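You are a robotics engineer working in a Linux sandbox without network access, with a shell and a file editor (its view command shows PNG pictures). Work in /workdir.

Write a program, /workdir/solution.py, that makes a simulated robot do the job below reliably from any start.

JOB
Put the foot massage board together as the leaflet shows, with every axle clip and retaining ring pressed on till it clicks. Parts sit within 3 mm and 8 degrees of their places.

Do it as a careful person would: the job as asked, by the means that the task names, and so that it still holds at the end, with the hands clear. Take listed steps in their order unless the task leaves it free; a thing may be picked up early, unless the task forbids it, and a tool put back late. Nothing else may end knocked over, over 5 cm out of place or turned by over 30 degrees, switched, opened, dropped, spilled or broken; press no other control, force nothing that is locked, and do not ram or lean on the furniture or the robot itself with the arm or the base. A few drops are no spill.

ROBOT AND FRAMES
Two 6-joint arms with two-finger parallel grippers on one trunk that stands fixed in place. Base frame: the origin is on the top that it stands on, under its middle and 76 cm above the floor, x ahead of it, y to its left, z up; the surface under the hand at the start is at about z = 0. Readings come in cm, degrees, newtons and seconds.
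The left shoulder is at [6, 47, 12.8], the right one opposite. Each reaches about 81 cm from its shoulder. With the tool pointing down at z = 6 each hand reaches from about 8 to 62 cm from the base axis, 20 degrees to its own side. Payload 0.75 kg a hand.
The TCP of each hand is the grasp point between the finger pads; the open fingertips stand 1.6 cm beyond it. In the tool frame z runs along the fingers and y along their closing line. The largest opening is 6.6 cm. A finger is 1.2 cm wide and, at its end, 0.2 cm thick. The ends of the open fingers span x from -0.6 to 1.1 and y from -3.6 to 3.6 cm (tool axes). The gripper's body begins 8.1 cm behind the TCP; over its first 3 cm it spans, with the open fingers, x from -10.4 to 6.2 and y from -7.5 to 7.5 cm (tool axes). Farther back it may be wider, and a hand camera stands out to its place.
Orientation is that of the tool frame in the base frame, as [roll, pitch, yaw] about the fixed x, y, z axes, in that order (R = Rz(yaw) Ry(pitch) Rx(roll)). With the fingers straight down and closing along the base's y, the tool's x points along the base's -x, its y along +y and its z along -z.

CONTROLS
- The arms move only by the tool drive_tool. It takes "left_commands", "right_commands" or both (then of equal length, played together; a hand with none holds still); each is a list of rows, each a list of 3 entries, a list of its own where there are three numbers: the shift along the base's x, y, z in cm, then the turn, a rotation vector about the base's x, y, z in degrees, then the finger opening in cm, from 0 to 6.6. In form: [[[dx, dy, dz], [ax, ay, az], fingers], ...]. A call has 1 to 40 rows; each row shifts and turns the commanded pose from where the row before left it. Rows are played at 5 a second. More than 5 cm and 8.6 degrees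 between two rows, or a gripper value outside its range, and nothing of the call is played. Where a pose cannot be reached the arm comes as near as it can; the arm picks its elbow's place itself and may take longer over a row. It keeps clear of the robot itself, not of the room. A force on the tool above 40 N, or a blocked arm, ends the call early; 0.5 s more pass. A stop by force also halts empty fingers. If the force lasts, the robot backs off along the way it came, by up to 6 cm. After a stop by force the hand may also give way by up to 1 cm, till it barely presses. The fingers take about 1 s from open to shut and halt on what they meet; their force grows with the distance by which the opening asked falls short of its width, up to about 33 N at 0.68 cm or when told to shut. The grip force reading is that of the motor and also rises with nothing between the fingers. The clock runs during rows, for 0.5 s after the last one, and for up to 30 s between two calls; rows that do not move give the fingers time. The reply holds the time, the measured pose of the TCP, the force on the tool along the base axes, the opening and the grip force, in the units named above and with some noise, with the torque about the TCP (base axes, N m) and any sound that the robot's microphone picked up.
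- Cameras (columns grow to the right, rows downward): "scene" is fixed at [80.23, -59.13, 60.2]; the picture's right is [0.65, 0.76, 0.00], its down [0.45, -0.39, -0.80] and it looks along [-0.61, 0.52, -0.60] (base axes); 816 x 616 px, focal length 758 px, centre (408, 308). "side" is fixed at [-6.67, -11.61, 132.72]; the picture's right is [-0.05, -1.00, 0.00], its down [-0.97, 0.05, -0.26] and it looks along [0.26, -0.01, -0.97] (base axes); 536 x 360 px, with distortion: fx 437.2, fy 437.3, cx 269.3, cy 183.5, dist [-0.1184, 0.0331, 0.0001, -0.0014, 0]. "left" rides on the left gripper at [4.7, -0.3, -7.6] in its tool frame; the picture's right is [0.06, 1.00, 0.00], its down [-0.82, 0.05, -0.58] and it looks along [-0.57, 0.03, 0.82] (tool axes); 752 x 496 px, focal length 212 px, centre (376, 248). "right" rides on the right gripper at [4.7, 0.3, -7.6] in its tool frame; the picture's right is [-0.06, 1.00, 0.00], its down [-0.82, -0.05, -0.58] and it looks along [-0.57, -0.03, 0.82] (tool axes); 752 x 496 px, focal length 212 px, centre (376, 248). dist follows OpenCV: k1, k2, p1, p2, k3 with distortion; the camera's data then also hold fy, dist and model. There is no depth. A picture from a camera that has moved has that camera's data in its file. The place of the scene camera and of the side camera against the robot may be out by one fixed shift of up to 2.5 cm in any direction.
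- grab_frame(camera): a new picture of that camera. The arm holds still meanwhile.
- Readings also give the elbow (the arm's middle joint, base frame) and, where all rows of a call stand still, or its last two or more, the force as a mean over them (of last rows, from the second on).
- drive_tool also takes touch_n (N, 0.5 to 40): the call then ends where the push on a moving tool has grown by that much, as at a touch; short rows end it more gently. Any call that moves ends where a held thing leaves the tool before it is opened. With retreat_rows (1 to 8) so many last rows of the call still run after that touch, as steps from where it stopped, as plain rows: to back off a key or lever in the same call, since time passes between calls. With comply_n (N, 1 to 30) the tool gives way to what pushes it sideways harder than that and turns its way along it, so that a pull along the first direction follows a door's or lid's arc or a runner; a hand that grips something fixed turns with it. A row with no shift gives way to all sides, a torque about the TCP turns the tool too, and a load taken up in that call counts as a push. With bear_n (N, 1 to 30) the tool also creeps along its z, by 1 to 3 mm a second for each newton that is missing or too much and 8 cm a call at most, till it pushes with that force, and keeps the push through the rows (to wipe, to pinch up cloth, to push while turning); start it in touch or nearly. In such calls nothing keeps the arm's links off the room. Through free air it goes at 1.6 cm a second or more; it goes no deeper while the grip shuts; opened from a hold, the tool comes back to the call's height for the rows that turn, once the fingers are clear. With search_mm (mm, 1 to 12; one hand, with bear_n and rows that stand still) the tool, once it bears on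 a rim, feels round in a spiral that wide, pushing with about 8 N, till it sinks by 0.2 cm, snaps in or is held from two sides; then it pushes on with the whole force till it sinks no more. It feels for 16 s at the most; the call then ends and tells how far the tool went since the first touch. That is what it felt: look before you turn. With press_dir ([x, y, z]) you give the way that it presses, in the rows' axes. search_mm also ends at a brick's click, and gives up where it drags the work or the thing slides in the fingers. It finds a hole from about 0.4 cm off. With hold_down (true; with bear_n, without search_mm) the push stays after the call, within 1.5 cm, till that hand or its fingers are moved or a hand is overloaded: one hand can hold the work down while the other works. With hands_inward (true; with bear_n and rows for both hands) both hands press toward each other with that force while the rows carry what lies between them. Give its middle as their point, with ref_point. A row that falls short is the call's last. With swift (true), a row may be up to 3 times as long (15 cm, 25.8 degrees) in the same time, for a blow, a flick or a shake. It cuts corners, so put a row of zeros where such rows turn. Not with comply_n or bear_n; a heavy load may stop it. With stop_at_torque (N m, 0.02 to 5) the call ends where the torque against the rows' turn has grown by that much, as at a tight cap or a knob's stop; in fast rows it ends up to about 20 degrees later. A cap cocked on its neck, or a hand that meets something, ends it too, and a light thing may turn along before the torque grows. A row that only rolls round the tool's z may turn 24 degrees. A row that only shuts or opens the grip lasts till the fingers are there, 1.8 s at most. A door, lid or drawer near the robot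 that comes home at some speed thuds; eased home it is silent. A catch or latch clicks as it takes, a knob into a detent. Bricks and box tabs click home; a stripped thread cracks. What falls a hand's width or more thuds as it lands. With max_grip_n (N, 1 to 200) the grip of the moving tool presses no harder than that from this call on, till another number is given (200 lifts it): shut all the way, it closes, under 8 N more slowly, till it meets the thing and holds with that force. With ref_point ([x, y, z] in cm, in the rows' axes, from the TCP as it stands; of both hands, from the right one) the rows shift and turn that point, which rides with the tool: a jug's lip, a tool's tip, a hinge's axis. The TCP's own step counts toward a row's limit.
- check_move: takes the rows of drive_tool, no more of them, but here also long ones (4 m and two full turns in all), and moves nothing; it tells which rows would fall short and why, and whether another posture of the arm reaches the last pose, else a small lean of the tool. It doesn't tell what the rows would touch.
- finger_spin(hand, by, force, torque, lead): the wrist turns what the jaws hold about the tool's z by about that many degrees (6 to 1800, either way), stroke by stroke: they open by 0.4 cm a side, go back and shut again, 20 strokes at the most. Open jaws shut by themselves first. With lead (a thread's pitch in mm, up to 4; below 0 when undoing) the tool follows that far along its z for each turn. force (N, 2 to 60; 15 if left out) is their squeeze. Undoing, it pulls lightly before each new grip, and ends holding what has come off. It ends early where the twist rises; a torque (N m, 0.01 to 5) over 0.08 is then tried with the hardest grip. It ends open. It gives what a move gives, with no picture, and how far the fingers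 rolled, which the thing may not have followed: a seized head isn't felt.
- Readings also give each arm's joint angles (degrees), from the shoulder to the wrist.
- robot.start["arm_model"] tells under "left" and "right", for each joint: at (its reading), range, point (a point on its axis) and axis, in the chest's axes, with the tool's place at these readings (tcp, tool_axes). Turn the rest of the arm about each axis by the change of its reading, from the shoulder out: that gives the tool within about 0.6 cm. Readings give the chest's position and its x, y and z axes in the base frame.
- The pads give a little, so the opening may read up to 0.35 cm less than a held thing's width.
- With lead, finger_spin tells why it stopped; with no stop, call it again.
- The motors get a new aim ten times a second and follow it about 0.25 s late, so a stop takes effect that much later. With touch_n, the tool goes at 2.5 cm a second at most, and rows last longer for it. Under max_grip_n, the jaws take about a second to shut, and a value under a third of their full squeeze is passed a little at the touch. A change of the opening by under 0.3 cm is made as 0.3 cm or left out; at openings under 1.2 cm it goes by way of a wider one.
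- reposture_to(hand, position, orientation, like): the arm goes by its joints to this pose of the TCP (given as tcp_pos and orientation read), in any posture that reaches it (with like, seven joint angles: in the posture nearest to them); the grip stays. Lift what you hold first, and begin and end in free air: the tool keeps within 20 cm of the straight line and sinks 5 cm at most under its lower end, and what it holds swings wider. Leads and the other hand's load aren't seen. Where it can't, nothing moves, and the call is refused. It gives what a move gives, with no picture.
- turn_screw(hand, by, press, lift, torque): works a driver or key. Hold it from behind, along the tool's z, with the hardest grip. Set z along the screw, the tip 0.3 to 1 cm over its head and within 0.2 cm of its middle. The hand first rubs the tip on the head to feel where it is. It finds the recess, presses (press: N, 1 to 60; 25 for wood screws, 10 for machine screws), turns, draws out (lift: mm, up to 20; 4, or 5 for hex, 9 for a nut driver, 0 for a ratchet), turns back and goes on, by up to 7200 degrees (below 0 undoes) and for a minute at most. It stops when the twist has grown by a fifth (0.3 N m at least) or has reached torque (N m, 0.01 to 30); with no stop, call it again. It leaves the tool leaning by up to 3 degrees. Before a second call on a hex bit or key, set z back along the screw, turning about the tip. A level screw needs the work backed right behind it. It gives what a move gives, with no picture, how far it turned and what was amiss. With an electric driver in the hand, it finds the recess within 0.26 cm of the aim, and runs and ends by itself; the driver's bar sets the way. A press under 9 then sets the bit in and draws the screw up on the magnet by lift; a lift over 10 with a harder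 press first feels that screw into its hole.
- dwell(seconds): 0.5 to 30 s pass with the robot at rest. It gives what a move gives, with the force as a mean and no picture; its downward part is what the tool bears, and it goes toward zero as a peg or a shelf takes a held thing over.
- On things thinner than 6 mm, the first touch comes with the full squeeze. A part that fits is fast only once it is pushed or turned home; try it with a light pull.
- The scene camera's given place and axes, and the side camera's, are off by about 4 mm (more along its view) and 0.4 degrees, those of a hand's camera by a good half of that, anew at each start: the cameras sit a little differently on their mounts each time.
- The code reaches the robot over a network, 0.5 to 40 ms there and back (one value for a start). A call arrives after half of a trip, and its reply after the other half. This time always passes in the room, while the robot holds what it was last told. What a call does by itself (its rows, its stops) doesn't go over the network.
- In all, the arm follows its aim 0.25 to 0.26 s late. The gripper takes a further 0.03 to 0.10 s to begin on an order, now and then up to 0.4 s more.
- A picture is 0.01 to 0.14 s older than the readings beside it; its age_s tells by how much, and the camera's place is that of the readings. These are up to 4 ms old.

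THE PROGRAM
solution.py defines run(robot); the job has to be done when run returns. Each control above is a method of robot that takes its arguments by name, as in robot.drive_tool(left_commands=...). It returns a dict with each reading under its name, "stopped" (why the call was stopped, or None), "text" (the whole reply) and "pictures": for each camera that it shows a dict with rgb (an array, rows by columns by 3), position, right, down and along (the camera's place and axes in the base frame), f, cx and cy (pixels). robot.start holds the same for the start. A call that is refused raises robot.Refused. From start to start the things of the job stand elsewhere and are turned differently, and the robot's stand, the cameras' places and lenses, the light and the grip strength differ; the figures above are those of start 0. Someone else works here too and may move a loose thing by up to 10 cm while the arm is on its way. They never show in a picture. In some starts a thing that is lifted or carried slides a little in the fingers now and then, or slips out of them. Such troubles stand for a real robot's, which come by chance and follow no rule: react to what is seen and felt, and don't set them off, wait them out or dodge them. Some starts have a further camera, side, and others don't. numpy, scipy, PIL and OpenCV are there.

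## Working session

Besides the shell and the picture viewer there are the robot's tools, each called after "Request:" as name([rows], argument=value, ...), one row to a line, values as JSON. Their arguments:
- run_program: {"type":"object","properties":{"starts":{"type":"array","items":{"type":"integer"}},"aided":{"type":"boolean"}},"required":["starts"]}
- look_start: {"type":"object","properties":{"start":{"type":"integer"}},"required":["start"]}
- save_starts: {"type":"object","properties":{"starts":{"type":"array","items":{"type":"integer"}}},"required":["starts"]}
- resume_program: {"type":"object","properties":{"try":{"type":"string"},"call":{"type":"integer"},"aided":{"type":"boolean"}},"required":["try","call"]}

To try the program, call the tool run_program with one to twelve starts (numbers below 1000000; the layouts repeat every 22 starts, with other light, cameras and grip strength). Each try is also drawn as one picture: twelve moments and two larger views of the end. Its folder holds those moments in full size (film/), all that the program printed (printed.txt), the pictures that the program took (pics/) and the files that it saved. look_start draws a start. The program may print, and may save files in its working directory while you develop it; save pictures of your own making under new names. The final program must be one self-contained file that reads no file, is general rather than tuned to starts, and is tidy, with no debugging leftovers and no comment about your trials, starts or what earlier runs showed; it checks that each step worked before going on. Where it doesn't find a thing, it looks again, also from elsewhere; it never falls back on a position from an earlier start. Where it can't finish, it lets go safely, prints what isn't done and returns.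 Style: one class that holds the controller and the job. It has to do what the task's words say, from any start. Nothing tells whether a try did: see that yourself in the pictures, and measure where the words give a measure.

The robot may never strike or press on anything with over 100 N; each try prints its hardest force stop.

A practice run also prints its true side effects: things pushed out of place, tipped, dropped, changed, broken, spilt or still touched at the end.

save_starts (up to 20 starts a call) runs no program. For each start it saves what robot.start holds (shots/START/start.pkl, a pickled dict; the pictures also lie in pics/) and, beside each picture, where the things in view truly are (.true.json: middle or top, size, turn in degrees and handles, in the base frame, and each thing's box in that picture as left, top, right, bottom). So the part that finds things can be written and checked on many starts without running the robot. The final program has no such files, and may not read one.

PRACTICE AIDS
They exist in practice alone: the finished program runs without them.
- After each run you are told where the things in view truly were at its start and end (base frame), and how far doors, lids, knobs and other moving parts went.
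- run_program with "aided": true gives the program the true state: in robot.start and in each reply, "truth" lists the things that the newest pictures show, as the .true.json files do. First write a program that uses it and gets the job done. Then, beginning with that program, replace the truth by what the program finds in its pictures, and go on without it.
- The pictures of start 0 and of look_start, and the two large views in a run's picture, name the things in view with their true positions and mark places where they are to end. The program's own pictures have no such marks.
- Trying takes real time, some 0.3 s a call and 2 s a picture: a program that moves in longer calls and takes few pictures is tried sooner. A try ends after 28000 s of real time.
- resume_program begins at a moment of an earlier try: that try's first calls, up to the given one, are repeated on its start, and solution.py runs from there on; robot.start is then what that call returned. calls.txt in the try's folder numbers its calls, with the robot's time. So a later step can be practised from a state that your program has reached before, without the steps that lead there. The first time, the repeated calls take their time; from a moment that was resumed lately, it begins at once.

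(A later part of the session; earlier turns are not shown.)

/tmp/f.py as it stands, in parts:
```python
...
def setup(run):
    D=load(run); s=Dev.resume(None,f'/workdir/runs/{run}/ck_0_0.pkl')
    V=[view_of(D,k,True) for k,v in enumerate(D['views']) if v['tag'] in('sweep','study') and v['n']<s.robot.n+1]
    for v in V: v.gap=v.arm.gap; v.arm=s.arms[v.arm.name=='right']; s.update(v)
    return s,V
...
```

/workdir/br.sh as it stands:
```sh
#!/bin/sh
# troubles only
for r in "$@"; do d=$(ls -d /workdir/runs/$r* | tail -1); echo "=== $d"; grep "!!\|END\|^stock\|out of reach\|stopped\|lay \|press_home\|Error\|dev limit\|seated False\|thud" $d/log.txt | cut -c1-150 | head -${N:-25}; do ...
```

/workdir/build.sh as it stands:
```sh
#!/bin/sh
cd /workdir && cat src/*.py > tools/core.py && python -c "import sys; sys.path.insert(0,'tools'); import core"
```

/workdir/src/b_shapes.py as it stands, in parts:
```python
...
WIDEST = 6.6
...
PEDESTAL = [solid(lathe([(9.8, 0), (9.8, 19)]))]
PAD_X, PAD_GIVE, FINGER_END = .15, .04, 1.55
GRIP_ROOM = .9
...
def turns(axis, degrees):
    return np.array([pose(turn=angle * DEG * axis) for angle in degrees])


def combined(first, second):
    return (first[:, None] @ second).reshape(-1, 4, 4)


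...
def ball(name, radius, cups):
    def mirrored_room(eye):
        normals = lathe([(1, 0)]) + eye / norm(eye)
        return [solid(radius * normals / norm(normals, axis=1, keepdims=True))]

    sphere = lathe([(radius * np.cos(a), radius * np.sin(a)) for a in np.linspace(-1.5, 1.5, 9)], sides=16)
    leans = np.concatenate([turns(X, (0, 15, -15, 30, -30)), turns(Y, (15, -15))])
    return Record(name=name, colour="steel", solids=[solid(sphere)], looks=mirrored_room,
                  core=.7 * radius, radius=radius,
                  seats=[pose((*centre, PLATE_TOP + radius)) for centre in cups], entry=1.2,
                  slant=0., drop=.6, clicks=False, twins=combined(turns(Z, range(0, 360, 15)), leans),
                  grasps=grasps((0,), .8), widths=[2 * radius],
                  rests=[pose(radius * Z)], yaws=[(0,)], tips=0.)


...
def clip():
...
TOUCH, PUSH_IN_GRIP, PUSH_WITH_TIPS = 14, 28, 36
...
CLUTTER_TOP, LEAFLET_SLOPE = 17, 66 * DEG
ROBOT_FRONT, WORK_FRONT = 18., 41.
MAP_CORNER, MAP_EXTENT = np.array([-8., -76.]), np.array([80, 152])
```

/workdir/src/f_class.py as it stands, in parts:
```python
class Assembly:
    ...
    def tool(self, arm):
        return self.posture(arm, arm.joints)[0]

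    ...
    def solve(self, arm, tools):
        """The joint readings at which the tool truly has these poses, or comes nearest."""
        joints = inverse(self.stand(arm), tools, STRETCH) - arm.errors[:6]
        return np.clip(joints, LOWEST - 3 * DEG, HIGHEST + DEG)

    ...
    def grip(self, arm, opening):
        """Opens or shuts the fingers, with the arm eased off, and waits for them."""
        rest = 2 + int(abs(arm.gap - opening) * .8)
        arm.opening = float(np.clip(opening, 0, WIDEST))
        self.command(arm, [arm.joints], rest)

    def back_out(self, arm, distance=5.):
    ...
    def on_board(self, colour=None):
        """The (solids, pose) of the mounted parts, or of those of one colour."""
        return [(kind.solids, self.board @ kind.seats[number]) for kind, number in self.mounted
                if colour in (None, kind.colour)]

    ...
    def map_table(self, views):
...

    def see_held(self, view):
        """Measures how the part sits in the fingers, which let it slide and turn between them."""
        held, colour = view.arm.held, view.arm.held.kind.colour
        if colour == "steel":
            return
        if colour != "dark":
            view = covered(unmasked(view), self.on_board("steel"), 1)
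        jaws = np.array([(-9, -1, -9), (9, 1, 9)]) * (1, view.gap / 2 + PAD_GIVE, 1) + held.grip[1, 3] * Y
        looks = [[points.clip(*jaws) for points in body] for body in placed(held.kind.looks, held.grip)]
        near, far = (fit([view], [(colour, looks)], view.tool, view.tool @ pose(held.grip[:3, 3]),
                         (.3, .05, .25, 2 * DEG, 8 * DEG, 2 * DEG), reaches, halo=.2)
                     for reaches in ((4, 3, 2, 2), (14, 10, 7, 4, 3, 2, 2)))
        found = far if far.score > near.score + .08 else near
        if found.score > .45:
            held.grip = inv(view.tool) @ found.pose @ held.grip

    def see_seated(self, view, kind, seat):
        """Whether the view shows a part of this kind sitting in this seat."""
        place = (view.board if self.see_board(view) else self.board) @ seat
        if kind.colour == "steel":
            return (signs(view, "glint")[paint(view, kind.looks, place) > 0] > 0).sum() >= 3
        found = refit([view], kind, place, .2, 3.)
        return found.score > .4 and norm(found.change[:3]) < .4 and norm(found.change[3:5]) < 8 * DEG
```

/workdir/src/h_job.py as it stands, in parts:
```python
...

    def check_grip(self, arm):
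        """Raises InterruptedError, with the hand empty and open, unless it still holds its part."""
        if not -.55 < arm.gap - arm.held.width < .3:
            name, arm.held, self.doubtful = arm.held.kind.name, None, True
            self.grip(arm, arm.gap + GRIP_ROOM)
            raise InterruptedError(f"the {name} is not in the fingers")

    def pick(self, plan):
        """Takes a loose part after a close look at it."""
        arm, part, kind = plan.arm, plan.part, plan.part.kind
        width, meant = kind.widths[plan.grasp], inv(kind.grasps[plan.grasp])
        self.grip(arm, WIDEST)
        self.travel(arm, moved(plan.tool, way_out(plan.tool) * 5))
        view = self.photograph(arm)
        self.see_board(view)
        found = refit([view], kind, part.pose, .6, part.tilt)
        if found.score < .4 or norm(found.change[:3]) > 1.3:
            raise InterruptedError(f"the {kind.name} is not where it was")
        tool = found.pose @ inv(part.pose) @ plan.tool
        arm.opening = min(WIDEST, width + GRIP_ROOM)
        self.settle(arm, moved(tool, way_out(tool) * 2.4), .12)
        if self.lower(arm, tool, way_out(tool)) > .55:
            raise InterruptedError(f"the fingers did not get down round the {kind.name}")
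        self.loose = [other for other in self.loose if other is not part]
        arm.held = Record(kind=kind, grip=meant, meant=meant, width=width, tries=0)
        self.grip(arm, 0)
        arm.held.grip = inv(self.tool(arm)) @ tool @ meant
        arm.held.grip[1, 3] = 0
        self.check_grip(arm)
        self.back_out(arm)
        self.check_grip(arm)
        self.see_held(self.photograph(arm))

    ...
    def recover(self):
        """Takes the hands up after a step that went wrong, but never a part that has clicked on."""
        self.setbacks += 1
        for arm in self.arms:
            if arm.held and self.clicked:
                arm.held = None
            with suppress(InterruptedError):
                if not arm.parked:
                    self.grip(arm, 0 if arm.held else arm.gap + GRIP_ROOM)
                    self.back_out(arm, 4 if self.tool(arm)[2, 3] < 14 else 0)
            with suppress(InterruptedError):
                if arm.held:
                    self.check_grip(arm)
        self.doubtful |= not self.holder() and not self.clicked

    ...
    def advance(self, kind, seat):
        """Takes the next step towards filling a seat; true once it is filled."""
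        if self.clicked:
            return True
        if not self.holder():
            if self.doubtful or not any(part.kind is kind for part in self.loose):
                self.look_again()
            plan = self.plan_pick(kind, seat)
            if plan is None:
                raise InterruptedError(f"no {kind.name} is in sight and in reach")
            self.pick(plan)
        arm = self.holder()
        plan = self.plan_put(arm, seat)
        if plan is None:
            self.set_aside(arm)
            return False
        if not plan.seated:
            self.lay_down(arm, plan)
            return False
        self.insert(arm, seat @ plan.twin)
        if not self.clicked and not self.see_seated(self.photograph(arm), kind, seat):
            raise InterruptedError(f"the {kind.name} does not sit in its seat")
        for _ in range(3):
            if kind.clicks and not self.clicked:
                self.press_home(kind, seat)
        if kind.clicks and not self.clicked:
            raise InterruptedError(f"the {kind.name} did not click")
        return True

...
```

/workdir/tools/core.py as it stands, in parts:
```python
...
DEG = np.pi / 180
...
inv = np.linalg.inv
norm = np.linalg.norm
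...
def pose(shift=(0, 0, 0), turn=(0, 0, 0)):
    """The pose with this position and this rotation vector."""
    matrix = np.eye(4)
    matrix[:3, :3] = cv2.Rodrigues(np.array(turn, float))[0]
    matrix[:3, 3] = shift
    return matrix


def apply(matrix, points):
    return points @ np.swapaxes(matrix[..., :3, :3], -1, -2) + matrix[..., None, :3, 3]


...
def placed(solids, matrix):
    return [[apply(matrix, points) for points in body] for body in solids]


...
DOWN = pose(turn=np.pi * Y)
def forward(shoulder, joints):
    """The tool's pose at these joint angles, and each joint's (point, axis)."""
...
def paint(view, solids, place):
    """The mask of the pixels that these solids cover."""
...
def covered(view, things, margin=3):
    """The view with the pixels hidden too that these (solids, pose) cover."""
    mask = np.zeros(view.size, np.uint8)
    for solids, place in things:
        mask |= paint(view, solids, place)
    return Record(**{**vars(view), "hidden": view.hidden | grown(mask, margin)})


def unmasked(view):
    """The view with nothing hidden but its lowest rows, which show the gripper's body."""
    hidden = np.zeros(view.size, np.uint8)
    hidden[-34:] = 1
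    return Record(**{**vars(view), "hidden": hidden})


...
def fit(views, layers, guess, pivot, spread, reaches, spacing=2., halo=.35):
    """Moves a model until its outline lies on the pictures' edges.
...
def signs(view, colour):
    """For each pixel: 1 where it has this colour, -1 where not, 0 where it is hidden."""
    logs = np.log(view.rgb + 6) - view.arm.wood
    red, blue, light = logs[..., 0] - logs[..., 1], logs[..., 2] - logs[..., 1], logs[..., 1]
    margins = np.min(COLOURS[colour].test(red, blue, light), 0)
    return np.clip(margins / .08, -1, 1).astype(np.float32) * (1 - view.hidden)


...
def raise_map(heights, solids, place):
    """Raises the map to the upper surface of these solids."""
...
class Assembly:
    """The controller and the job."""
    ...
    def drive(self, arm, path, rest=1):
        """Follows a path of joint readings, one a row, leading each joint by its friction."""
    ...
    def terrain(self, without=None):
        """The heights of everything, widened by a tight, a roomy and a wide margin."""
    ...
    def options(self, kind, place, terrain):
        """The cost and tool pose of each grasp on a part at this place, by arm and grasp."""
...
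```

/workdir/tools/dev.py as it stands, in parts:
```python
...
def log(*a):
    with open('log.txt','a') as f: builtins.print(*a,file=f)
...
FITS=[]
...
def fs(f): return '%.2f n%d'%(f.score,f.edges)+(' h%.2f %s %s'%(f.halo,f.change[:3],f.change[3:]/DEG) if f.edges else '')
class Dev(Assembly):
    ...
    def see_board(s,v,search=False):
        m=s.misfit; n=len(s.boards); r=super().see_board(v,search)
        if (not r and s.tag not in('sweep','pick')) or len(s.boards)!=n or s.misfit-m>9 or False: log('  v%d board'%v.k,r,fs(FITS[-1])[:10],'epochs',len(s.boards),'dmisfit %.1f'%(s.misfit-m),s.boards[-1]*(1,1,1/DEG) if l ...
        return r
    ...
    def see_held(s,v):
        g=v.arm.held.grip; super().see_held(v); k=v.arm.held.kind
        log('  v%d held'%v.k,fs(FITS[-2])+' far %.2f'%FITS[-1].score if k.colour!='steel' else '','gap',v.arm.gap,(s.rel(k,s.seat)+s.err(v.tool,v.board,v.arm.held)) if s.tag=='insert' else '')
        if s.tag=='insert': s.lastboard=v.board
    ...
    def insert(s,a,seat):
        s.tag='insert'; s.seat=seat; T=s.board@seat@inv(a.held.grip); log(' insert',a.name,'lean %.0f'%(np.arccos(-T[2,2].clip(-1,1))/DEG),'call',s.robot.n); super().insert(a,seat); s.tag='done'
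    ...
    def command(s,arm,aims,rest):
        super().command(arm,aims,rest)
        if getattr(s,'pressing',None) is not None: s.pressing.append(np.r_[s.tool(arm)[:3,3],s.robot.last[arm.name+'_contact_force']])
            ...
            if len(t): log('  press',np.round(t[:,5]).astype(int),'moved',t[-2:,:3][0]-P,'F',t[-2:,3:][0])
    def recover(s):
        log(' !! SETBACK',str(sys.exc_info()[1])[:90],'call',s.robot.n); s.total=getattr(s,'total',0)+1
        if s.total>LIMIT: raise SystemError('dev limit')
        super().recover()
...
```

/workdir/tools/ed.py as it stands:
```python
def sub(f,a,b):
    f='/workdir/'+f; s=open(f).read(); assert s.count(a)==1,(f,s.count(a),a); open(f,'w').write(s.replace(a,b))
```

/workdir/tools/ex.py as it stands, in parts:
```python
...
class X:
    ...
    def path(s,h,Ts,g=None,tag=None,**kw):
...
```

```bash
cd /workdir && python - <<'E'
import sys; sys.path.insert(0,'tools')
from ed import sub
sub('src/f_class.py','''        """Opens or shuts the fingers, with the arm eased off, and waits for them."""
        rest = 2 + int(abs(arm.gap - opening) * .8)
        arm.opening = float(np.clip(opening, 0, WIDEST))
        self.command(arm, [arm.joints], rest)
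''','''        """Opens or shuts the fingers, with the arm no longer pushing, and waits for them."""
        if arm.force[2] > TOUCH:
            self.command(arm, [arm.joints], 1)
        rest = 3 + int(abs(arm.gap - opening) * .8)
        arm.opening = float(np.clip(opening, 0, WIDEST))
        self.command(arm, [], rest)
''')
s=open('src/f_class.py').read(); i=s.index('    def see_held(self, view):')
s=s[:i]+'''    def see_held(self, view):
        """Measures how the part sits in the fingers; only a clearly better fit says it turned."""
        held, colour = view.arm.held, view.arm.held.kind.colour
        if colour == "steel":
            return
        if colour != "dark":
            alike = [(part.kind.solids, part.pose) for part in self.loose if part.kind is held.kind]
            view = covered(unmasked(view), alike + self.on_board(colour) + self.on_board("steel"), 1)

        def fitted(grip, spread, reaches):
            jaws = np.array([(-9, -1, -9), (9, 1, 9)]) * (1, view.gap / 2 + PAD_GIVE, 1) + grip[1, 3] * Y
            looks = [[points.clip(*jaws) for points in body] for body in placed(held.kind.looks, grip)]
            found = fit([view], [(colour, looks)], view.tool, view.tool @ pose(grip[:3, 3]),
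                        spread * np.repeat([1, DEG], 3), reaches, halo=.1)
            return found.score, inv(view.tool) @ found.pose @ grip

        score, grip = fitted(held.taken, (.15, .05, .2, .5, .5, .5), (10, 7, 4, 3, 2, 2))
        free_score, free_grip = fitted(held.grip, (.4, .05, .4, 2, 12, 2), (16, 12, 8, 5, 3, 2, 2))
        if free_score > max(score + .12, .45):
            held.grip = free_grip
        elif score > .45:
            held.grip = grip

    def see_seated(self, view, kind, seat):
        """Whether the view shows a part of this kind sitting in this seat."""
        place = (view.board if self.see_board(view) else self.board) @ seat
        if kind.colour == "steel":
            return (signs(view, "glint")[paint(view, kind.looks, place) > 0] > 0).sum() >= 3
        found = fit([view], [(kind.colour, kind.looks)], place, place,
                    (.2, .2, .003 if kind.clicks else .1, DEG, DEG, 3 * DEG), (7, 5, 3, 2, 2))
        return found.score > .4 and norm(found.change[:3]) < .32 and norm(found.change[3:]) < 8 * DEG
'''
open('src/f_class.py','w').write(s)
sub('src/f_class.py','''        for arm in self.arms:
            raise_map(self.ground, PEDESTAL, pose(arm.shoulder * (1, 1, 0)))
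''','''        for arm in self.arms:
            foot = pose(arm.shoulder * (1, 1, 0))
            beside = foot @ pose((16, 0, 3)) @ DOWN
            read = forward(pose(arm.shoulder), self.solve(arm, beside))[0]
            raise_map(self.ground, PEDESTAL, beside @ inv(read) @ foot)
''')
sub('src/b_shapes.py','ROBOT_FRONT, WORK_FRONT = 18., 41.','ROBOT_FRONT, WORK_FRONT = 20., 41.')
sub('src/b_shapes.py','''    leans = np.concatenate([turns(X, (0, 15, -15, 30, -30)), turns(Y, (15, -15))])
''','''    leans = combined(turns(X, range(-45, 50, 15)), turns(Y, (0, 12, -12)))
''')
sub('src/h_job.py','''    def check_grip(self, arm):
        """Raises InterruptedError, with the hand empty and open, unless it still holds its part."""
        if not -.55 < arm.gap - arm.held.width < .3:
''','''    def check_grip(self, arm, slack=.3):
        """Raises InterruptedError, with the hand empty and open, unless it still holds its part."""
        if not -.55 < arm.gap - arm.held.width < slack:
''')
sub('src/h_job.py','''        arm.held = Record(kind=kind, grip=meant, meant=meant, width=width, tries=0)
        self.grip(arm, 0)
        arm.held.grip = inv(self.tool(arm)) @ tool @ meant
        arm.held.grip[1, 3] = 0
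        self.check_grip(arm)
''','''        arm.held = Record(kind=kind, meant=meant, taken=meant, grip=meant, width=width, tries=0)
        self.grip(arm, 0)
        arm.held.taken = arm.held.grip = inv(self.tool(arm)) @ tool @ meant
        arm.held.grip[1, 3] = 0
        self.check_grip(arm, slack=GRIP_ROOM - .1)
''')
sub('src/h_job.py','''        for _ in range(3):
            if kind.clicks''','''        for _ in range(2):
            if kind.clicks''')
sub('tools/dev.py',"fs(FITS[-2])+' far %.2f'%FITS[-1].score if","fs(FITS[-2])+' far %.2f'%FITS[-1].score+(' SLID '+fs(FITS[-1]) if FITS[-1].score>FITS[-2].score+.12 else '') if")
E
./build.sh; sed -i 's/\\|thud"/\\|thud\\|SLID"/' br.sh; cat > /tmp/t.py <<'E'
import sys; sys.path.insert(0,'/tmp')
from f import *
import os
for d in sorted(glob.glob('/workdir/runs/02[34]_*')):
    run=os.path.basename(d); s,V=setup(run); s.map_table(V); out=[]
    t=time.process_time()
    for p in s.loose:
        c,_=s.options(p.kind,p.pose,s.terrain(p)); out.append('%s:%.1f'%(p.kind.colour[0],c.min()) if c.min()>2.2 else '')
    a=s.arms[1]; foot=pose(a.shoulder*(1,1,0)); b=foot@pose((16,0,3))@DOWN; r=forward(pose(a.shoulder),s.solve(a,b))[0]
    print(run,' '.join(filter(None,out)),apply(b@inv(r)@foot,np.array([0,0,12.]))[0]-foot[:3,3],'%.1f'%(time.process_time()-t))
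E
python /tmp/t.py
```

```text
023_start10  [ 0.06  0.42 11.55] 0.5
023_start11  [-0.42 -0.22 12.52] 0.5
023_start12 r:inf r:4.1 [-0.15  0.02 11.67] 0.5
023_start20  [-0.13  0.31 11.8 ] 0.5
023_start21 s:inf [-0.22  0.89 12.16] 0.5
023_start3  [-0.23 -0.84 12.26] 0.5
023_start4  [ 0.52  0.08 10.95] 0.4
023_start6  [-0.09 -0.71 12.18] 0.5
024_start110  [-0.41  0.59 12.19] 0.4
024_start112 s:4.7 [ 0.63  0.93 10.55] 0.5
024_start115  [-0.17 -0.78 11.66] 0.5
024_start119  [-0.23 -0.16 12.25] 0.5
024_start123  [-0.3   0.37 12.29] 0.5
024_start125  [-0.1   1.5  11.74] 0.5
024_start126  [-0.05  0.67 11.91] 0.5
024_start127  [ 0.58 -0.53 11.46] 0.5
024_start128  [-0.67  0.56 12.52] 0.5
024_start3  [-0.24 -0.85 12.27] 0.5
```

```bash
cd /workdir && python - <<'E'
import sys; sys.path.insert(0,'tools')
from ed import sub
sub('tools/dev.py','''    def recover(s):''','''    def drive(s,arm,path,rest=1):
        if DROPS and arm.held and len(path)>9 and s.tag in('insert','lay'):
            if not hasattr(s,'dice'):
                s.dice=np.random.default_rng(int(os.getcwd().split('start')[-1])); s.when=set(s.dice.choice(14,DROPS,replace=False).tolist())
            if len(s.mounted) in s.when:
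                s.when.discard(len(s.mounted)); k=int(s.dice.integers(1,len(path)-1)); super().drive(arm,path[:k],0)
                arm.opening=min(6.6,arm.gap+.6); Assembly.command(s,arm,[],3); arm.opening=0; log(' !! TEST DROP',arm.held.kind.name,s.tool(arm)[:3,3],'call',s.robot.n); path=path[k:]
        super().drive(arm,path,rest)
    def recover(s):''')
sub('tools/dev.py','LIMIT=8\n','LIMIT=14\nDROPS=3\n')
E
./build.sh
```

```text
(no output)
```

Request:
run_program(starts=[130,131,133,135,139,140,143,144], aided=true)

```text
start 130: the program ran to its end; ended at 1073 s after 716 calls; force stops 0; side effects: none; picture: runs/025_start130/film.png
truly, at the start (base frame, cm): massage board middle [21.5, -19.5, 2.4], turned 16.0 degrees; ribbed roller middle [32.9, 4.1, 2.8], turned -87.0 degrees; fluted roller middle [32.5, 12.1, 2.8], turned -87.0 degrees; large steel ball middle [21.0, -37.8, 2.7], turned -90.0 degrees; large steel ball middle [21.0, -50.2, 2.7], turned -90.0 degrees; small steel ball middle [21.0, -44.0, 2.3], turned -90.0 degrees; small steel ball middle [25.6, -44.0, 2.3], turned -179.0 degrees; axle clip middle [21.9, 14.1, 1.8], turned 3.0 degrees; axle clip middle [20.0, 8.3, 1.6], turned 4.0 degrees; axle clip middle [22.3, 5.3, 1.8], turned 3.0 degrees; axle clip middle [22.5, 0.9, 1.8], turned 3.0 degrees; large retaining ring middle [28.5, -38.4, 1.8], turned -90.0 degrees; large retaining ring middle [37.1, -50.2, 1.8], turned -176.0 degrees; small retaining ring middle [38.3, -41.1, 1.7], turned -162.0 degrees; small retaining ring middle [27.7, -50.0, 1.7], turned -90.0 degrees; roller board middle [29.2, 7.8, 0.7], turned -87.0 degrees
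truly, at the end (base frame, cm): massage board middle [21.5, -19.5, 2.4], turned 16.0 degrees; ribbed roller middle [11.9, -22.2, 4.1], turned 16.0 degrees; fluted roller middle [18.1, -20.4, 4.1], turned -164.0 degrees; large steel ball middle [23.9, -14.9, 3.8], turned -59.0 degrees; large steel ball middle [32.3, -20.2, 3.8], turned -84.0 degrees; small steel ball middle [30.3, -13.1, 3.4], turned -30.0 degrees; small steel ball middle [26.0, -22.0, 3.4], turned 130.0 degrees; axle clip middle [16.7, -15.2, 4.4], turned 16.0 degrees; axle clip middle [19.7, -25.6, 4.4], turned -163.0 degrees; axle clip middle [13.4, -27.4, 4.4], turned 16.0 degrees; axle clip middle [10.4, -17.1, 4.4], turned 16.0 degrees; large retaining ring middle [24.0, -14.9, 3.9], turned -28.0 degrees; large retaining ring middle [32.3, -20.2, 3.9], turned 106.0 degrees; small retaining ring middle [26.0, -22.0, 3.5], turned -75.0 degrees; small retaining ring middle [30.3, -13.1, 3.5], turned -34.0 degrees; table box left latch middle [28.7, -57.7, 11.9], turned to 148.0 degrees (shut 0.0, open 150.0)
truly, parts that move: table box left latch turns from 0 (shut) to 150 (open) degrees: 148 at the start, 148 to 148 on the way, 148 at the end

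start 131: the program ran to its end; ended at 995 s after 671 calls; force stops 0; side effects: none; picture: runs/025_start131/film.png
truly, at the start (base frame, cm): massage board middle [24.2, -10.9, 2.4], turned 165.0 degrees; ribbed roller middle [32.0, 9.1, 2.8], turned -90.0 degrees; fluted roller middle [32.0, 17.1, 2.8], turned -90.0 degrees; large steel ball middle [21.0, -32.8, 2.7], turned -90.0 degrees; large steel ball middle [21.0, -45.2, 2.7], turned -90.0 degrees; small steel ball middle [23.7, -39.2, 2.3], turned 174.0 degrees; small steel ball middle [28.5, -39.0, 2.3], turned -90.0 degrees; axle clip middle [21.5, 19.6, 1.8], turned 0.0 degrees; axle clip middle [21.5, 15.2, 1.8], turned 0.0 degrees; axle clip middle [21.5, 10.8, 1.8], turned 0.0 degrees; axle clip middle [21.5, 6.4, 1.8], turned 0.0 degrees; large retaining ring middle [28.5, -33.4, 1.8], turned -90.0 degrees; large retaining ring middle [37.9, -47.7, 1.6], turned 173.0 degrees; small retaining ring middle [37.2, -37.2, 1.7], turned 119.0 degrees; small retaining ring middle [27.7, -45.0, 1.7], turned -90.0 degrees; shorts middle [48.9, 55.9, 1.0], its own corners (two of the hem, then the upper outer ends) [[22.7, 65.6, 0.2], [27.7, 42.5, 0.2], [74.2, 48.8, 1.4], [68.7, 68.6, 0.2]], the middle of its top edge [72.2, 57.0, 0.6], 49% lying open
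truly, at the end (base frame, cm): massage board middle [24.2, -11.0, 2.4], turned 165.0 degrees; ribbed roller middle [33.9, -13.5, 4.1], turned -15.0 degrees; fluted roller middle [27.6, -11.9, 4.1], turned 165.0 degrees; large steel ball middle [19.8, -13.6, 3.8], turned -63.0 degrees; large steel ball middle [15.2, -4.8, 3.8], turned -71.0 degrees; small steel ball middle [13.4, -12.0, 3.4], turned -137.0 degrees; small steel ball middle [21.7, -6.5, 3.4], turned 29.0 degrees; axle clip middle [26.2, -17.1, 4.4], turned -15.0 degrees; axle clip middle [29.0, -6.7, 4.4], turned -15.0 degrees; axle clip middle [35.3, -8.3, 4.4], turned 165.0 degrees; axle clip middle [32.5, -18.8, 4.4], turned -14.0 degrees; large retaining ring middle [19.8, -13.6, 3.9], turned 32.0 degrees; large retaining ring middle [15.3, -4.8, 3.9], turned 66.0 degrees; small retaining ring middle [21.7, -6.5, 3.5], turned 168.0 degrees; small retaining ring middle [13.4, -12.0, 3.5], turned -105.0 degrees; table box left latch middle [28.7, -52.7, 11.9], turned to 148.0 degrees (shut 0.0, open 150.0)
truly, parts that move: table box left latch turns from 0 (shut) to 150 (open) degrees: 148 at the start, 148 to 148 on the way, 148 at the end

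start 133: the program ran to its end; ended at 1331 s after 878 calls; force stops 1, the hardest at 44 N; side effects: none; picture: runs/025_start133/film.png
truly, at the start (base frame, cm): massage board middle [26.6, -13.1, 2.4], turned 88.0 degrees; ribbed roller middle [30.7, 8.8, 2.8], turned -89.0 degrees; fluted roller middle [30.5, 16.8, 2.8], turned -89.0 degrees; large steel ball middle [21.0, -32.8, 2.7], turned -90.0 degrees; large steel ball middle [21.0, -45.2, 2.7], turned -90.0 degrees; small steel ball middle [21.0, -39.0, 2.3], turned -90.0 degrees; small steel ball middle [28.5, -39.0, 2.3], turned -90.0 degrees; axle clip middle [20.0, 19.0, 1.8], turned 1.0 degrees; axle clip middle [20.1, 14.6, 1.8], turned 1.0 degrees; axle clip middle [20.2, 10.2, 1.8], turned 1.0 degrees; axle clip middle [20.3, 5.8, 1.8], turned 1.0 degrees; large retaining ring middle [28.5, -33.4, 1.8], turned -90.0 degrees; large retaining ring middle [35.5, -44.6, 1.8], turned -90.0 degrees; small retaining ring middle [37.0, -37.6, 1.7], turned -13.0 degrees; small retaining ring middle [27.7, -45.0, 1.7], turned -90.0 degrees; table box left latch middle [28.7, -52.7, 11.9], turned to 148.0 degrees (shut 0.0, open 150.0)
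truly, at the end (base frame, cm): massage board middle [26.6, -13.2, 2.4], turned 88.0 degrees; ribbed roller middle [26.1, -23.1, 4.1], turned -92.0 degrees; fluted roller middle [26.4, -16.7, 4.1], turned 88.0 degrees; large steel ball middle [23.0, -9.5, 3.8], turned -131.0 degrees; large steel ball middle [30.6, -3.2, 3.8], turned -89.0 degrees; small steel ball middle [23.3, -2.8, 3.4], turned -76.0 degrees; small steel ball middle [30.4, -9.7, 3.4], turned -62.0 degrees; axle clip middle [31.8, -16.9, 4.4], turned 88.0 degrees; axle clip middle [21.0, -16.4, 4.4], turned -92.0 degrees; axle clip middle [31.5, -23.4, 4.4], turned 87.0 degrees; axle clip middle [20.7, -22.9, 4.4], turned -92.0 degrees; large retaining ring middle [30.7, -3.1, 3.9], turned -72.0 degrees; large retaining ring middle [23.0, -9.4, 3.9], turned -73.0 degrees; small retaining ring middle [23.3, -2.8, 3.5], turned -37.0 degrees; small retaining ring middle [30.4, -9.7, 3.5], turned -122.0 degrees; table box left latch middle [28.7, -52.7, 11.9], turned to 148.0 degrees (shut 0.0, open 150.0)
truly, parts that move: table box left latch turns from 0 (shut) to 150 (open) degrees: 148 at the start, 148 to 148 on the way, 148 at the end

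start 135: the program ran to its end; ended at 2304 s after 1384 calls; force stops 0; side effects: none; picture: runs/025_start135/film.png
truly, at the start (base frame, cm): massage board middle [29.0, 2.7, 2.4], turned -174.0 degrees; ribbed roller middle [37.0, 19.1, 2.8], turned -90.0 degrees; fluted roller middle [37.0, 27.1, 2.8], turned -90.0 degrees; large steel ball middle [26.0, -22.8, 2.7], turned -90.0 degrees; large steel ball middle [26.0, -35.2, 2.7], turned -90.0 degrees; small steel ball middle [26.0, -29.0, 2.3], turned -90.0 degrees; small steel ball middle [33.5, -29.0, 2.3], turned -90.0 degrees; axle clip middle [26.5, 29.6, 1.8], turned 0.0 degrees; axle clip middle [26.5, 25.2, 1.8], turned 0.0 degrees; axle clip middle [26.5, 20.8, 1.8], turned 0.0 degrees; axle clip middle [26.5, 16.4, 1.8], turned 0.0 degrees; large retaining ring middle [33.5, -23.4, 1.8], turned -90.0 degrees; large retaining ring middle [45.0, -38.1, 1.4], turned -91.0 degrees; small retaining ring middle [41.4, -29.7, 1.7], turned -146.0 degrees; small retaining ring middle [32.7, -35.0, 1.7], turned -90.0 degrees; table box left latch middle [34.4, -42.5, 11.9], turned to 148.0 degrees (shut 0.0, open 150.0)
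truly, at the end (base frame, cm): massage board middle [28.9, 2.8, 2.4], turned -174.0 degrees; ribbed roller middle [38.9, 4.0, 4.1], turned -174.0 degrees; fluted roller middle [32.4, 3.2, 4.1], turned -174.0 degrees; large steel ball middle [25.7, -1.3, 3.8], turned -69.0 degrees; large steel ball middle [22.1, 2.2, 3.8], turned -72.0 degrees; small steel ball middle [26.0, -29.0, 2.3], turned -90.0 degrees; small steel ball middle [33.5, -29.0, 2.3], turned -90.0 degrees; axle clip middle [39.4, -1.5, 4.4], turned -174.0 degrees; axle clip middle [33.0, -2.2, 4.4], turned 6.0 degrees; axle clip middle [38.3, 9.3, 4.4], turned 6.0 degrees; axle clip middle [31.8, 8.6, 4.4], turned 6.0 degrees; large retaining ring middle [33.5, -23.4, 1.8], turned -90.0 degrees; large retaining ring middle [45.0, -38.1, 1.4], turned -91.0 degrees; small retaining ring middle [41.4, -29.7, 1.7], turned -146.0 degrees; small retaining ring middle [32.7, -35.0, 1.7], turned -90.0 degrees; table box left latch middle [34.4, -42.5, 11.9], turned to 148.0 degrees (shut 0.0, open 150.0)
truly, parts that move: table box left latch turns from 0 (shut) to 150 (open) degrees: 148 at the start, 148 to 148 on the way, 148 at the end
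Not done (no large steel ball is in sight and in reach): large steel ball, small steel ball, small steel ball, large retaining ring, large retaining ring, small retaining ring, small retaining ring

start 139: the program ran to its end; ended at 1358 s after 937 calls; force stops 0; side effects: none; picture: runs/025_start139/film.png
truly, at the start (base frame, cm): massage board middle [21.8, -17.5, 2.4], turned -2.0 degrees; ribbed roller middle [31.6, 10.6, 2.8], turned -87.0 degrees; fluted roller middle [31.2, 18.6, 2.8], turned -87.0 degrees; large steel ball middle [21.0, -32.8, 2.7], turned -90.0 degrees; large steel ball middle [21.0, -45.2, 2.7], turned -90.0 degrees; small steel ball middle [21.0, -39.0, 2.3], turned -90.0 degrees; small steel ball middle [28.5, -39.0, 2.3], turned -90.0 degrees; axle clip middle [18.9, 19.7, 1.6], turned 164.0 degrees; axle clip middle [20.8, 16.2, 1.8], turned 3.0 degrees; axle clip middle [21.0, 11.8, 1.8], turned 3.0 degrees; axle clip middle [21.2, 7.4, 1.8], turned 3.0 degrees; large retaining ring middle [28.5, -33.4, 1.8], turned -90.0 degrees; large retaining ring middle [38.7, -45.4, 1.8], turned 92.0 degrees; small retaining ring middle [35.9, -35.0, 1.7], turned -90.0 degrees; small retaining ring middle [27.7, -45.0, 1.7], turned -90.0 degrees; table box left latch middle [28.7, -52.7, 11.9], turned to 148.0 degrees (shut 0.0, open 150.0)
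truly, at the end (base frame, cm): massage board middle [21.7, -17.5, 2.4], turned -2.0 degrees; ribbed roller middle [11.7, -17.3, 4.1], turned -2.0 degrees; fluted roller middle [18.2, -17.3, 4.1], turned 178.0 degrees; large steel ball middle [25.5, -13.9, 3.8], turned -79.0 degrees; large steel ball middle [31.9, -21.5, 3.8], turned 86.0 degrees; small steel ball middle [25.3, -21.3, 3.4], turned -62.0 degrees; small steel ball middle [32.1, -14.1, 3.4], turned -62.0 degrees; axle clip middle [18.1, -22.8, 4.4], turned -1.0 degrees; axle clip middle [18.4, -12.0, 4.4], turned -2.0 degrees; axle clip middle [11.6, -22.6, 4.4], turned -1.0 degrees; axle clip middle [11.9, -11.8, 4.4], turned -1.0 degrees; large retaining ring middle [25.4, -13.9, 3.9], turned -78.0 degrees; large retaining ring middle [31.8, -21.5, 3.9], turned 142.0 degrees; small retaining ring middle [25.2, -21.3, 3.5], turned -169.0 degrees; small retaining ring middle [32.0, -14.1, 3.5], turned -58.0 degrees; table box left latch middle [28.7, -52.7, 11.9], turned to 148.0 degrees (shut 0.0, open 150.0)
truly, parts that move: table box left latch turns from 0 (shut) to 150 (open) degrees: 148 at the start, 148 to 148 on the way, 148 at the end

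start 140: the program ran to its end; ended at 2941 s after 1738 calls; force stops 0; side effects: none; picture: runs/025_start140/film.png
truly, at the start (base frame, cm): massage board middle [30.3, -12.0, 2.4], turned -92.0 degrees; ribbed roller middle [32.0, 9.1, 2.8], turned -90.0 degrees; fluted roller middle [32.0, 17.1, 2.8], turned -90.0 degrees; large steel ball middle [21.1, -32.8, 2.7], turned -81.0 degrees; large steel ball middle [21.0, -45.2, 2.7], turned -90.0 degrees; small steel ball middle [21.0, -39.0, 2.3], turned -90.0 degrees; small steel ball middle [28.5, -39.0, 2.3], turned -90.0 degrees; axle clip middle [21.5, 19.6, 1.8], turned 0.0 degrees; axle clip middle [21.5, 15.2, 1.8], turned 0.0 degrees; axle clip middle [21.5, 10.8, 1.8], turned 0.0 degrees; axle clip middle [20.8, 5.9, 1.6], turned -65.0 degrees; large retaining ring middle [28.5, -33.4, 1.8], turned -90.0 degrees; large retaining ring middle [35.9, -42.1, 1.8], turned 178.0 degrees; small retaining ring middle [37.5, -31.2, 1.7], turned -89.0 degrees; small retaining ring middle [27.7, -45.0, 1.7], turned -90.0 degrees; shorts middle [48.9, 55.9, 1.0], its own corners (two of the hem, then the upper outer ends) [[22.7, 65.6, 0.2], [27.7, 42.5, 0.2], [74.2, 48.8, 1.4], [68.7, 68.6, 0.2]], the middle of its top edge [72.2, 57.0, 0.6], 49% lying open
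truly, at the end (base frame, cm): massage board middle [30.3, -12.0, 2.4], turned -92.0 degrees; ribbed roller middle [30.6, -1.9, 4.1], turned -92.0 degrees; fluted roller middle [30.4, -8.5, 4.1], turned -92.0 degrees; large steel ball middle [33.8, -15.6, 3.8], turned -83.0 degrees; large steel ball middle [26.2, -22.1, 3.8], turned -162.0 degrees; small steel ball middle [43.8, -53.6, 1.4], turned -15.0 degrees; small steel ball middle [26.5, -15.5, 3.4], turned -46.0 degrees; axle clip middle [25.2, -1.8, 4.4], turned 88.0 degrees; axle clip middle [36.0, -2.1, 4.4], turned -92.0 degrees; axle clip middle [35.8, -8.6, 4.4], turned 89.0 degrees; axle clip middle [25.0, -8.3, 4.4], turned 89.0 degrees; large retaining ring middle [28.5, -33.4, 1.8], turned -90.0 degrees; large retaining ring middle [35.9, -42.1, 1.8], turned 179.0 degrees; small retaining ring middle [37.5, -31.2, 1.7], turned -89.0 degrees; small retaining ring middle [28.8, -45.0, 1.7], turned -74.0 degrees; table box left latch middle [28.9, -53.0, 11.9], turned to 148.0 degrees (shut 0.0, open 150.0)
truly, parts that move: table box left latch turns from 0 (shut) to 150 (open) degrees: 148 at the start, 148 to 148 on the way, 148 at the end
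Not done (no small steel ball is in sight and in reach): small steel ball, large retaining ring, large retaining ring, small retaining ring, small retaining ring

start 143: the program ran to its end; ended at 1055 s after 631 calls; force stops 0; side effects: none; picture: runs/025_start143/film.png
truly, at the start (base frame, cm): massage board middle [30.7, -13.8, 2.4], turned -89.0 degrees; ribbed roller middle [31.8, 9.2, 2.8], turned -88.0 degrees; fluted roller middle [31.5, 17.2, 2.8], turned -88.0 degrees; large steel ball middle [21.0, -32.8, 2.7], turned -90.0 degrees; large steel ball middle [21.0, -45.2, 2.7], turned -90.0 degrees; small steel ball middle [21.0, -39.0, 2.3], turned -90.0 degrees; small steel ball middle [28.5, -39.0, 2.3], turned -90.0 degrees; axle clip middle [20.9, 19.3, 1.8], turned 2.0 degrees; axle clip middle [21.1, 14.9, 1.8], turned 2.0 degrees; axle clip middle [18.8, 10.9, 1.6], turned -93.0 degrees; axle clip middle [21.4, 6.1, 1.8], turned 2.0 degrees; large retaining ring middle [28.5, -33.4, 1.8], turned -90.0 degrees; large retaining ring middle [37.6, -45.5, 1.8], turned -24.0 degrees; small retaining ring middle [38.9, -38.1, 1.7], turned 175.0 degrees; small retaining ring middle [27.7, -45.0, 1.7], turned -90.0 degrees; table box left latch middle [28.7, -52.7, 11.9], turned to 148.0 degrees (shut 0.0, open 150.0)
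truly, at the end (base frame, cm): massage board middle [30.7, -13.8, 2.4], turned -89.0 degrees; ribbed roller middle [30.5, -3.8, 4.1], turned -89.0 degrees; fluted roller middle [30.6, -10.3, 4.1], turned -89.0 degrees; large steel ball middle [21.0, -32.8, 2.7], turned -90.0 degrees; large steel ball middle [21.0, -45.2, 2.7], turned -90.0 degrees; small steel ball middle [21.0, -39.0, 2.3], turned -90.0 degrees; small steel ball middle [28.5, -39.0, 2.3], turned -90.0 degrees; axle clip middle [25.1, -3.9, 4.4], turned 91.0 degrees; axle clip middle [36.0, -10.2, 4.4], turned 92.0 degrees; axle clip middle [-1.6, -8.6, 0.7], turned 16.0 degrees; axle clip middle [35.9, -3.7, 4.4], turned -89.0 degrees; large retaining ring middle [28.5, -33.4, 1.8], turned -90.0 degrees; large retaining ring middle [37.6, -45.5, 1.8], turned -24.0 degrees; small retaining ring middle [38.9, -38.1, 1.7], turned 175.0 degrees; small retaining ring middle [27.7, -45.0, 1.7], turned -90.0 degrees; table box left latch middle [28.7, -52.7, 11.9], turned to 148.0 degrees (shut 0.0, open 150.0)
truly, parts that move: table box left latch turns from 0 (shut) to 150 (open) degrees: 148 at the start, 148 to 148 on the way, 148 at the end
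Not done (no axle clip is in sight and in reach): axle clip, large steel ball, large steel ball, small steel ball, small steel ball, large retaining ring, large retaining ring, small retaining ring, small retaining ring

start 144: the program ran to its end; ended at 1431 s after 936 calls; force stops 0; side effects: none; picture: runs/025_start144/film.png
truly, at the start (base frame, cm): massage board middle [27.5, -13.0, 2.4], turned -90.0 degrees; ribbed roller middle [31.2, 9.2, 2.8], turned -87.0 degrees; fluted roller middle [30.7, 17.2, 2.8], turned -87.0 degrees; large steel ball middle [21.0, -32.8, 2.7], turned -90.0 degrees; large steel ball middle [21.0, -45.2, 2.7], turned -90.0 degrees; small steel ball middle [21.0, -39.0, 2.3], turned -90.0 degrees; small steel ball middle [28.5, -39.0, 2.3], turned -90.0 degrees; axle clip middle [20.1, 19.1, 1.8], turned 3.0 degrees; axle clip middle [20.1, 15.6, 1.6], turned -84.0 degrees; axle clip middle [20.6, 10.3, 1.8], turned 3.0 degrees; axle clip middle [22.2, 6.9, 1.6], turned -90.0 degrees; large retaining ring middle [28.4, -32.3, 1.8], turned -163.0 degrees; large retaining ring middle [39.8, -47.8, 1.4], turned 173.0 degrees; small retaining ring middle [38.2, -37.2, 1.7], turned -14.0 degrees; small retaining ring middle [27.7, -45.0, 1.7], turned -90.0 degrees; table box left latch middle [28.7, -52.7, 11.9], turned to 148.0 degrees (shut 0.0, open 150.0)
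truly, at the end (base frame, cm): massage board middle [27.5, -13.0, 2.4], turned -90.0 degrees; ribbed roller middle [27.5, -3.0, 4.1], turned -90.0 degrees; fluted roller middle [27.5, -9.5, 4.1], turned -90.0 degrees; large steel ball middle [31.3, -16.6, 3.8], turned -91.0 degrees; large steel ball middle [23.8, -23.2, 3.8], turned -44.0 degrees; small steel ball middle [23.8, -16.6, 3.4], turned -60.0 degrees; small steel ball middle [31.2, -23.2, 3.4], turned -62.0 degrees; axle clip middle [32.9, -9.5, 4.4], turned 91.0 degrees; axle clip middle [22.2, -3.0, 4.4], turned -90.0 degrees; axle clip middle [33.0, -3.0, 4.4], turned 90.0 degrees; axle clip middle [22.1, -9.5, 4.4], turned -89.0 degrees; large retaining ring middle [31.2, -16.6, 3.9], turned -63.0 degrees; large retaining ring middle [23.8, -23.2, 3.9], turned 154.0 degrees; small retaining ring middle [23.8, -16.6, 3.5], turned 66.0 degrees; small retaining ring middle [31.2, -23.2, 3.5], turned -93.0 degrees; table box left latch middle [28.7, -52.7, 11.9], turned to 148.0 degrees (shut 0.0, open 150.0)
truly, parts that move: table box left latch turns from 0 (shut) to 150 (open) degrees: 148 at the start, 148 to 148 on the way, 148 at the end
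```

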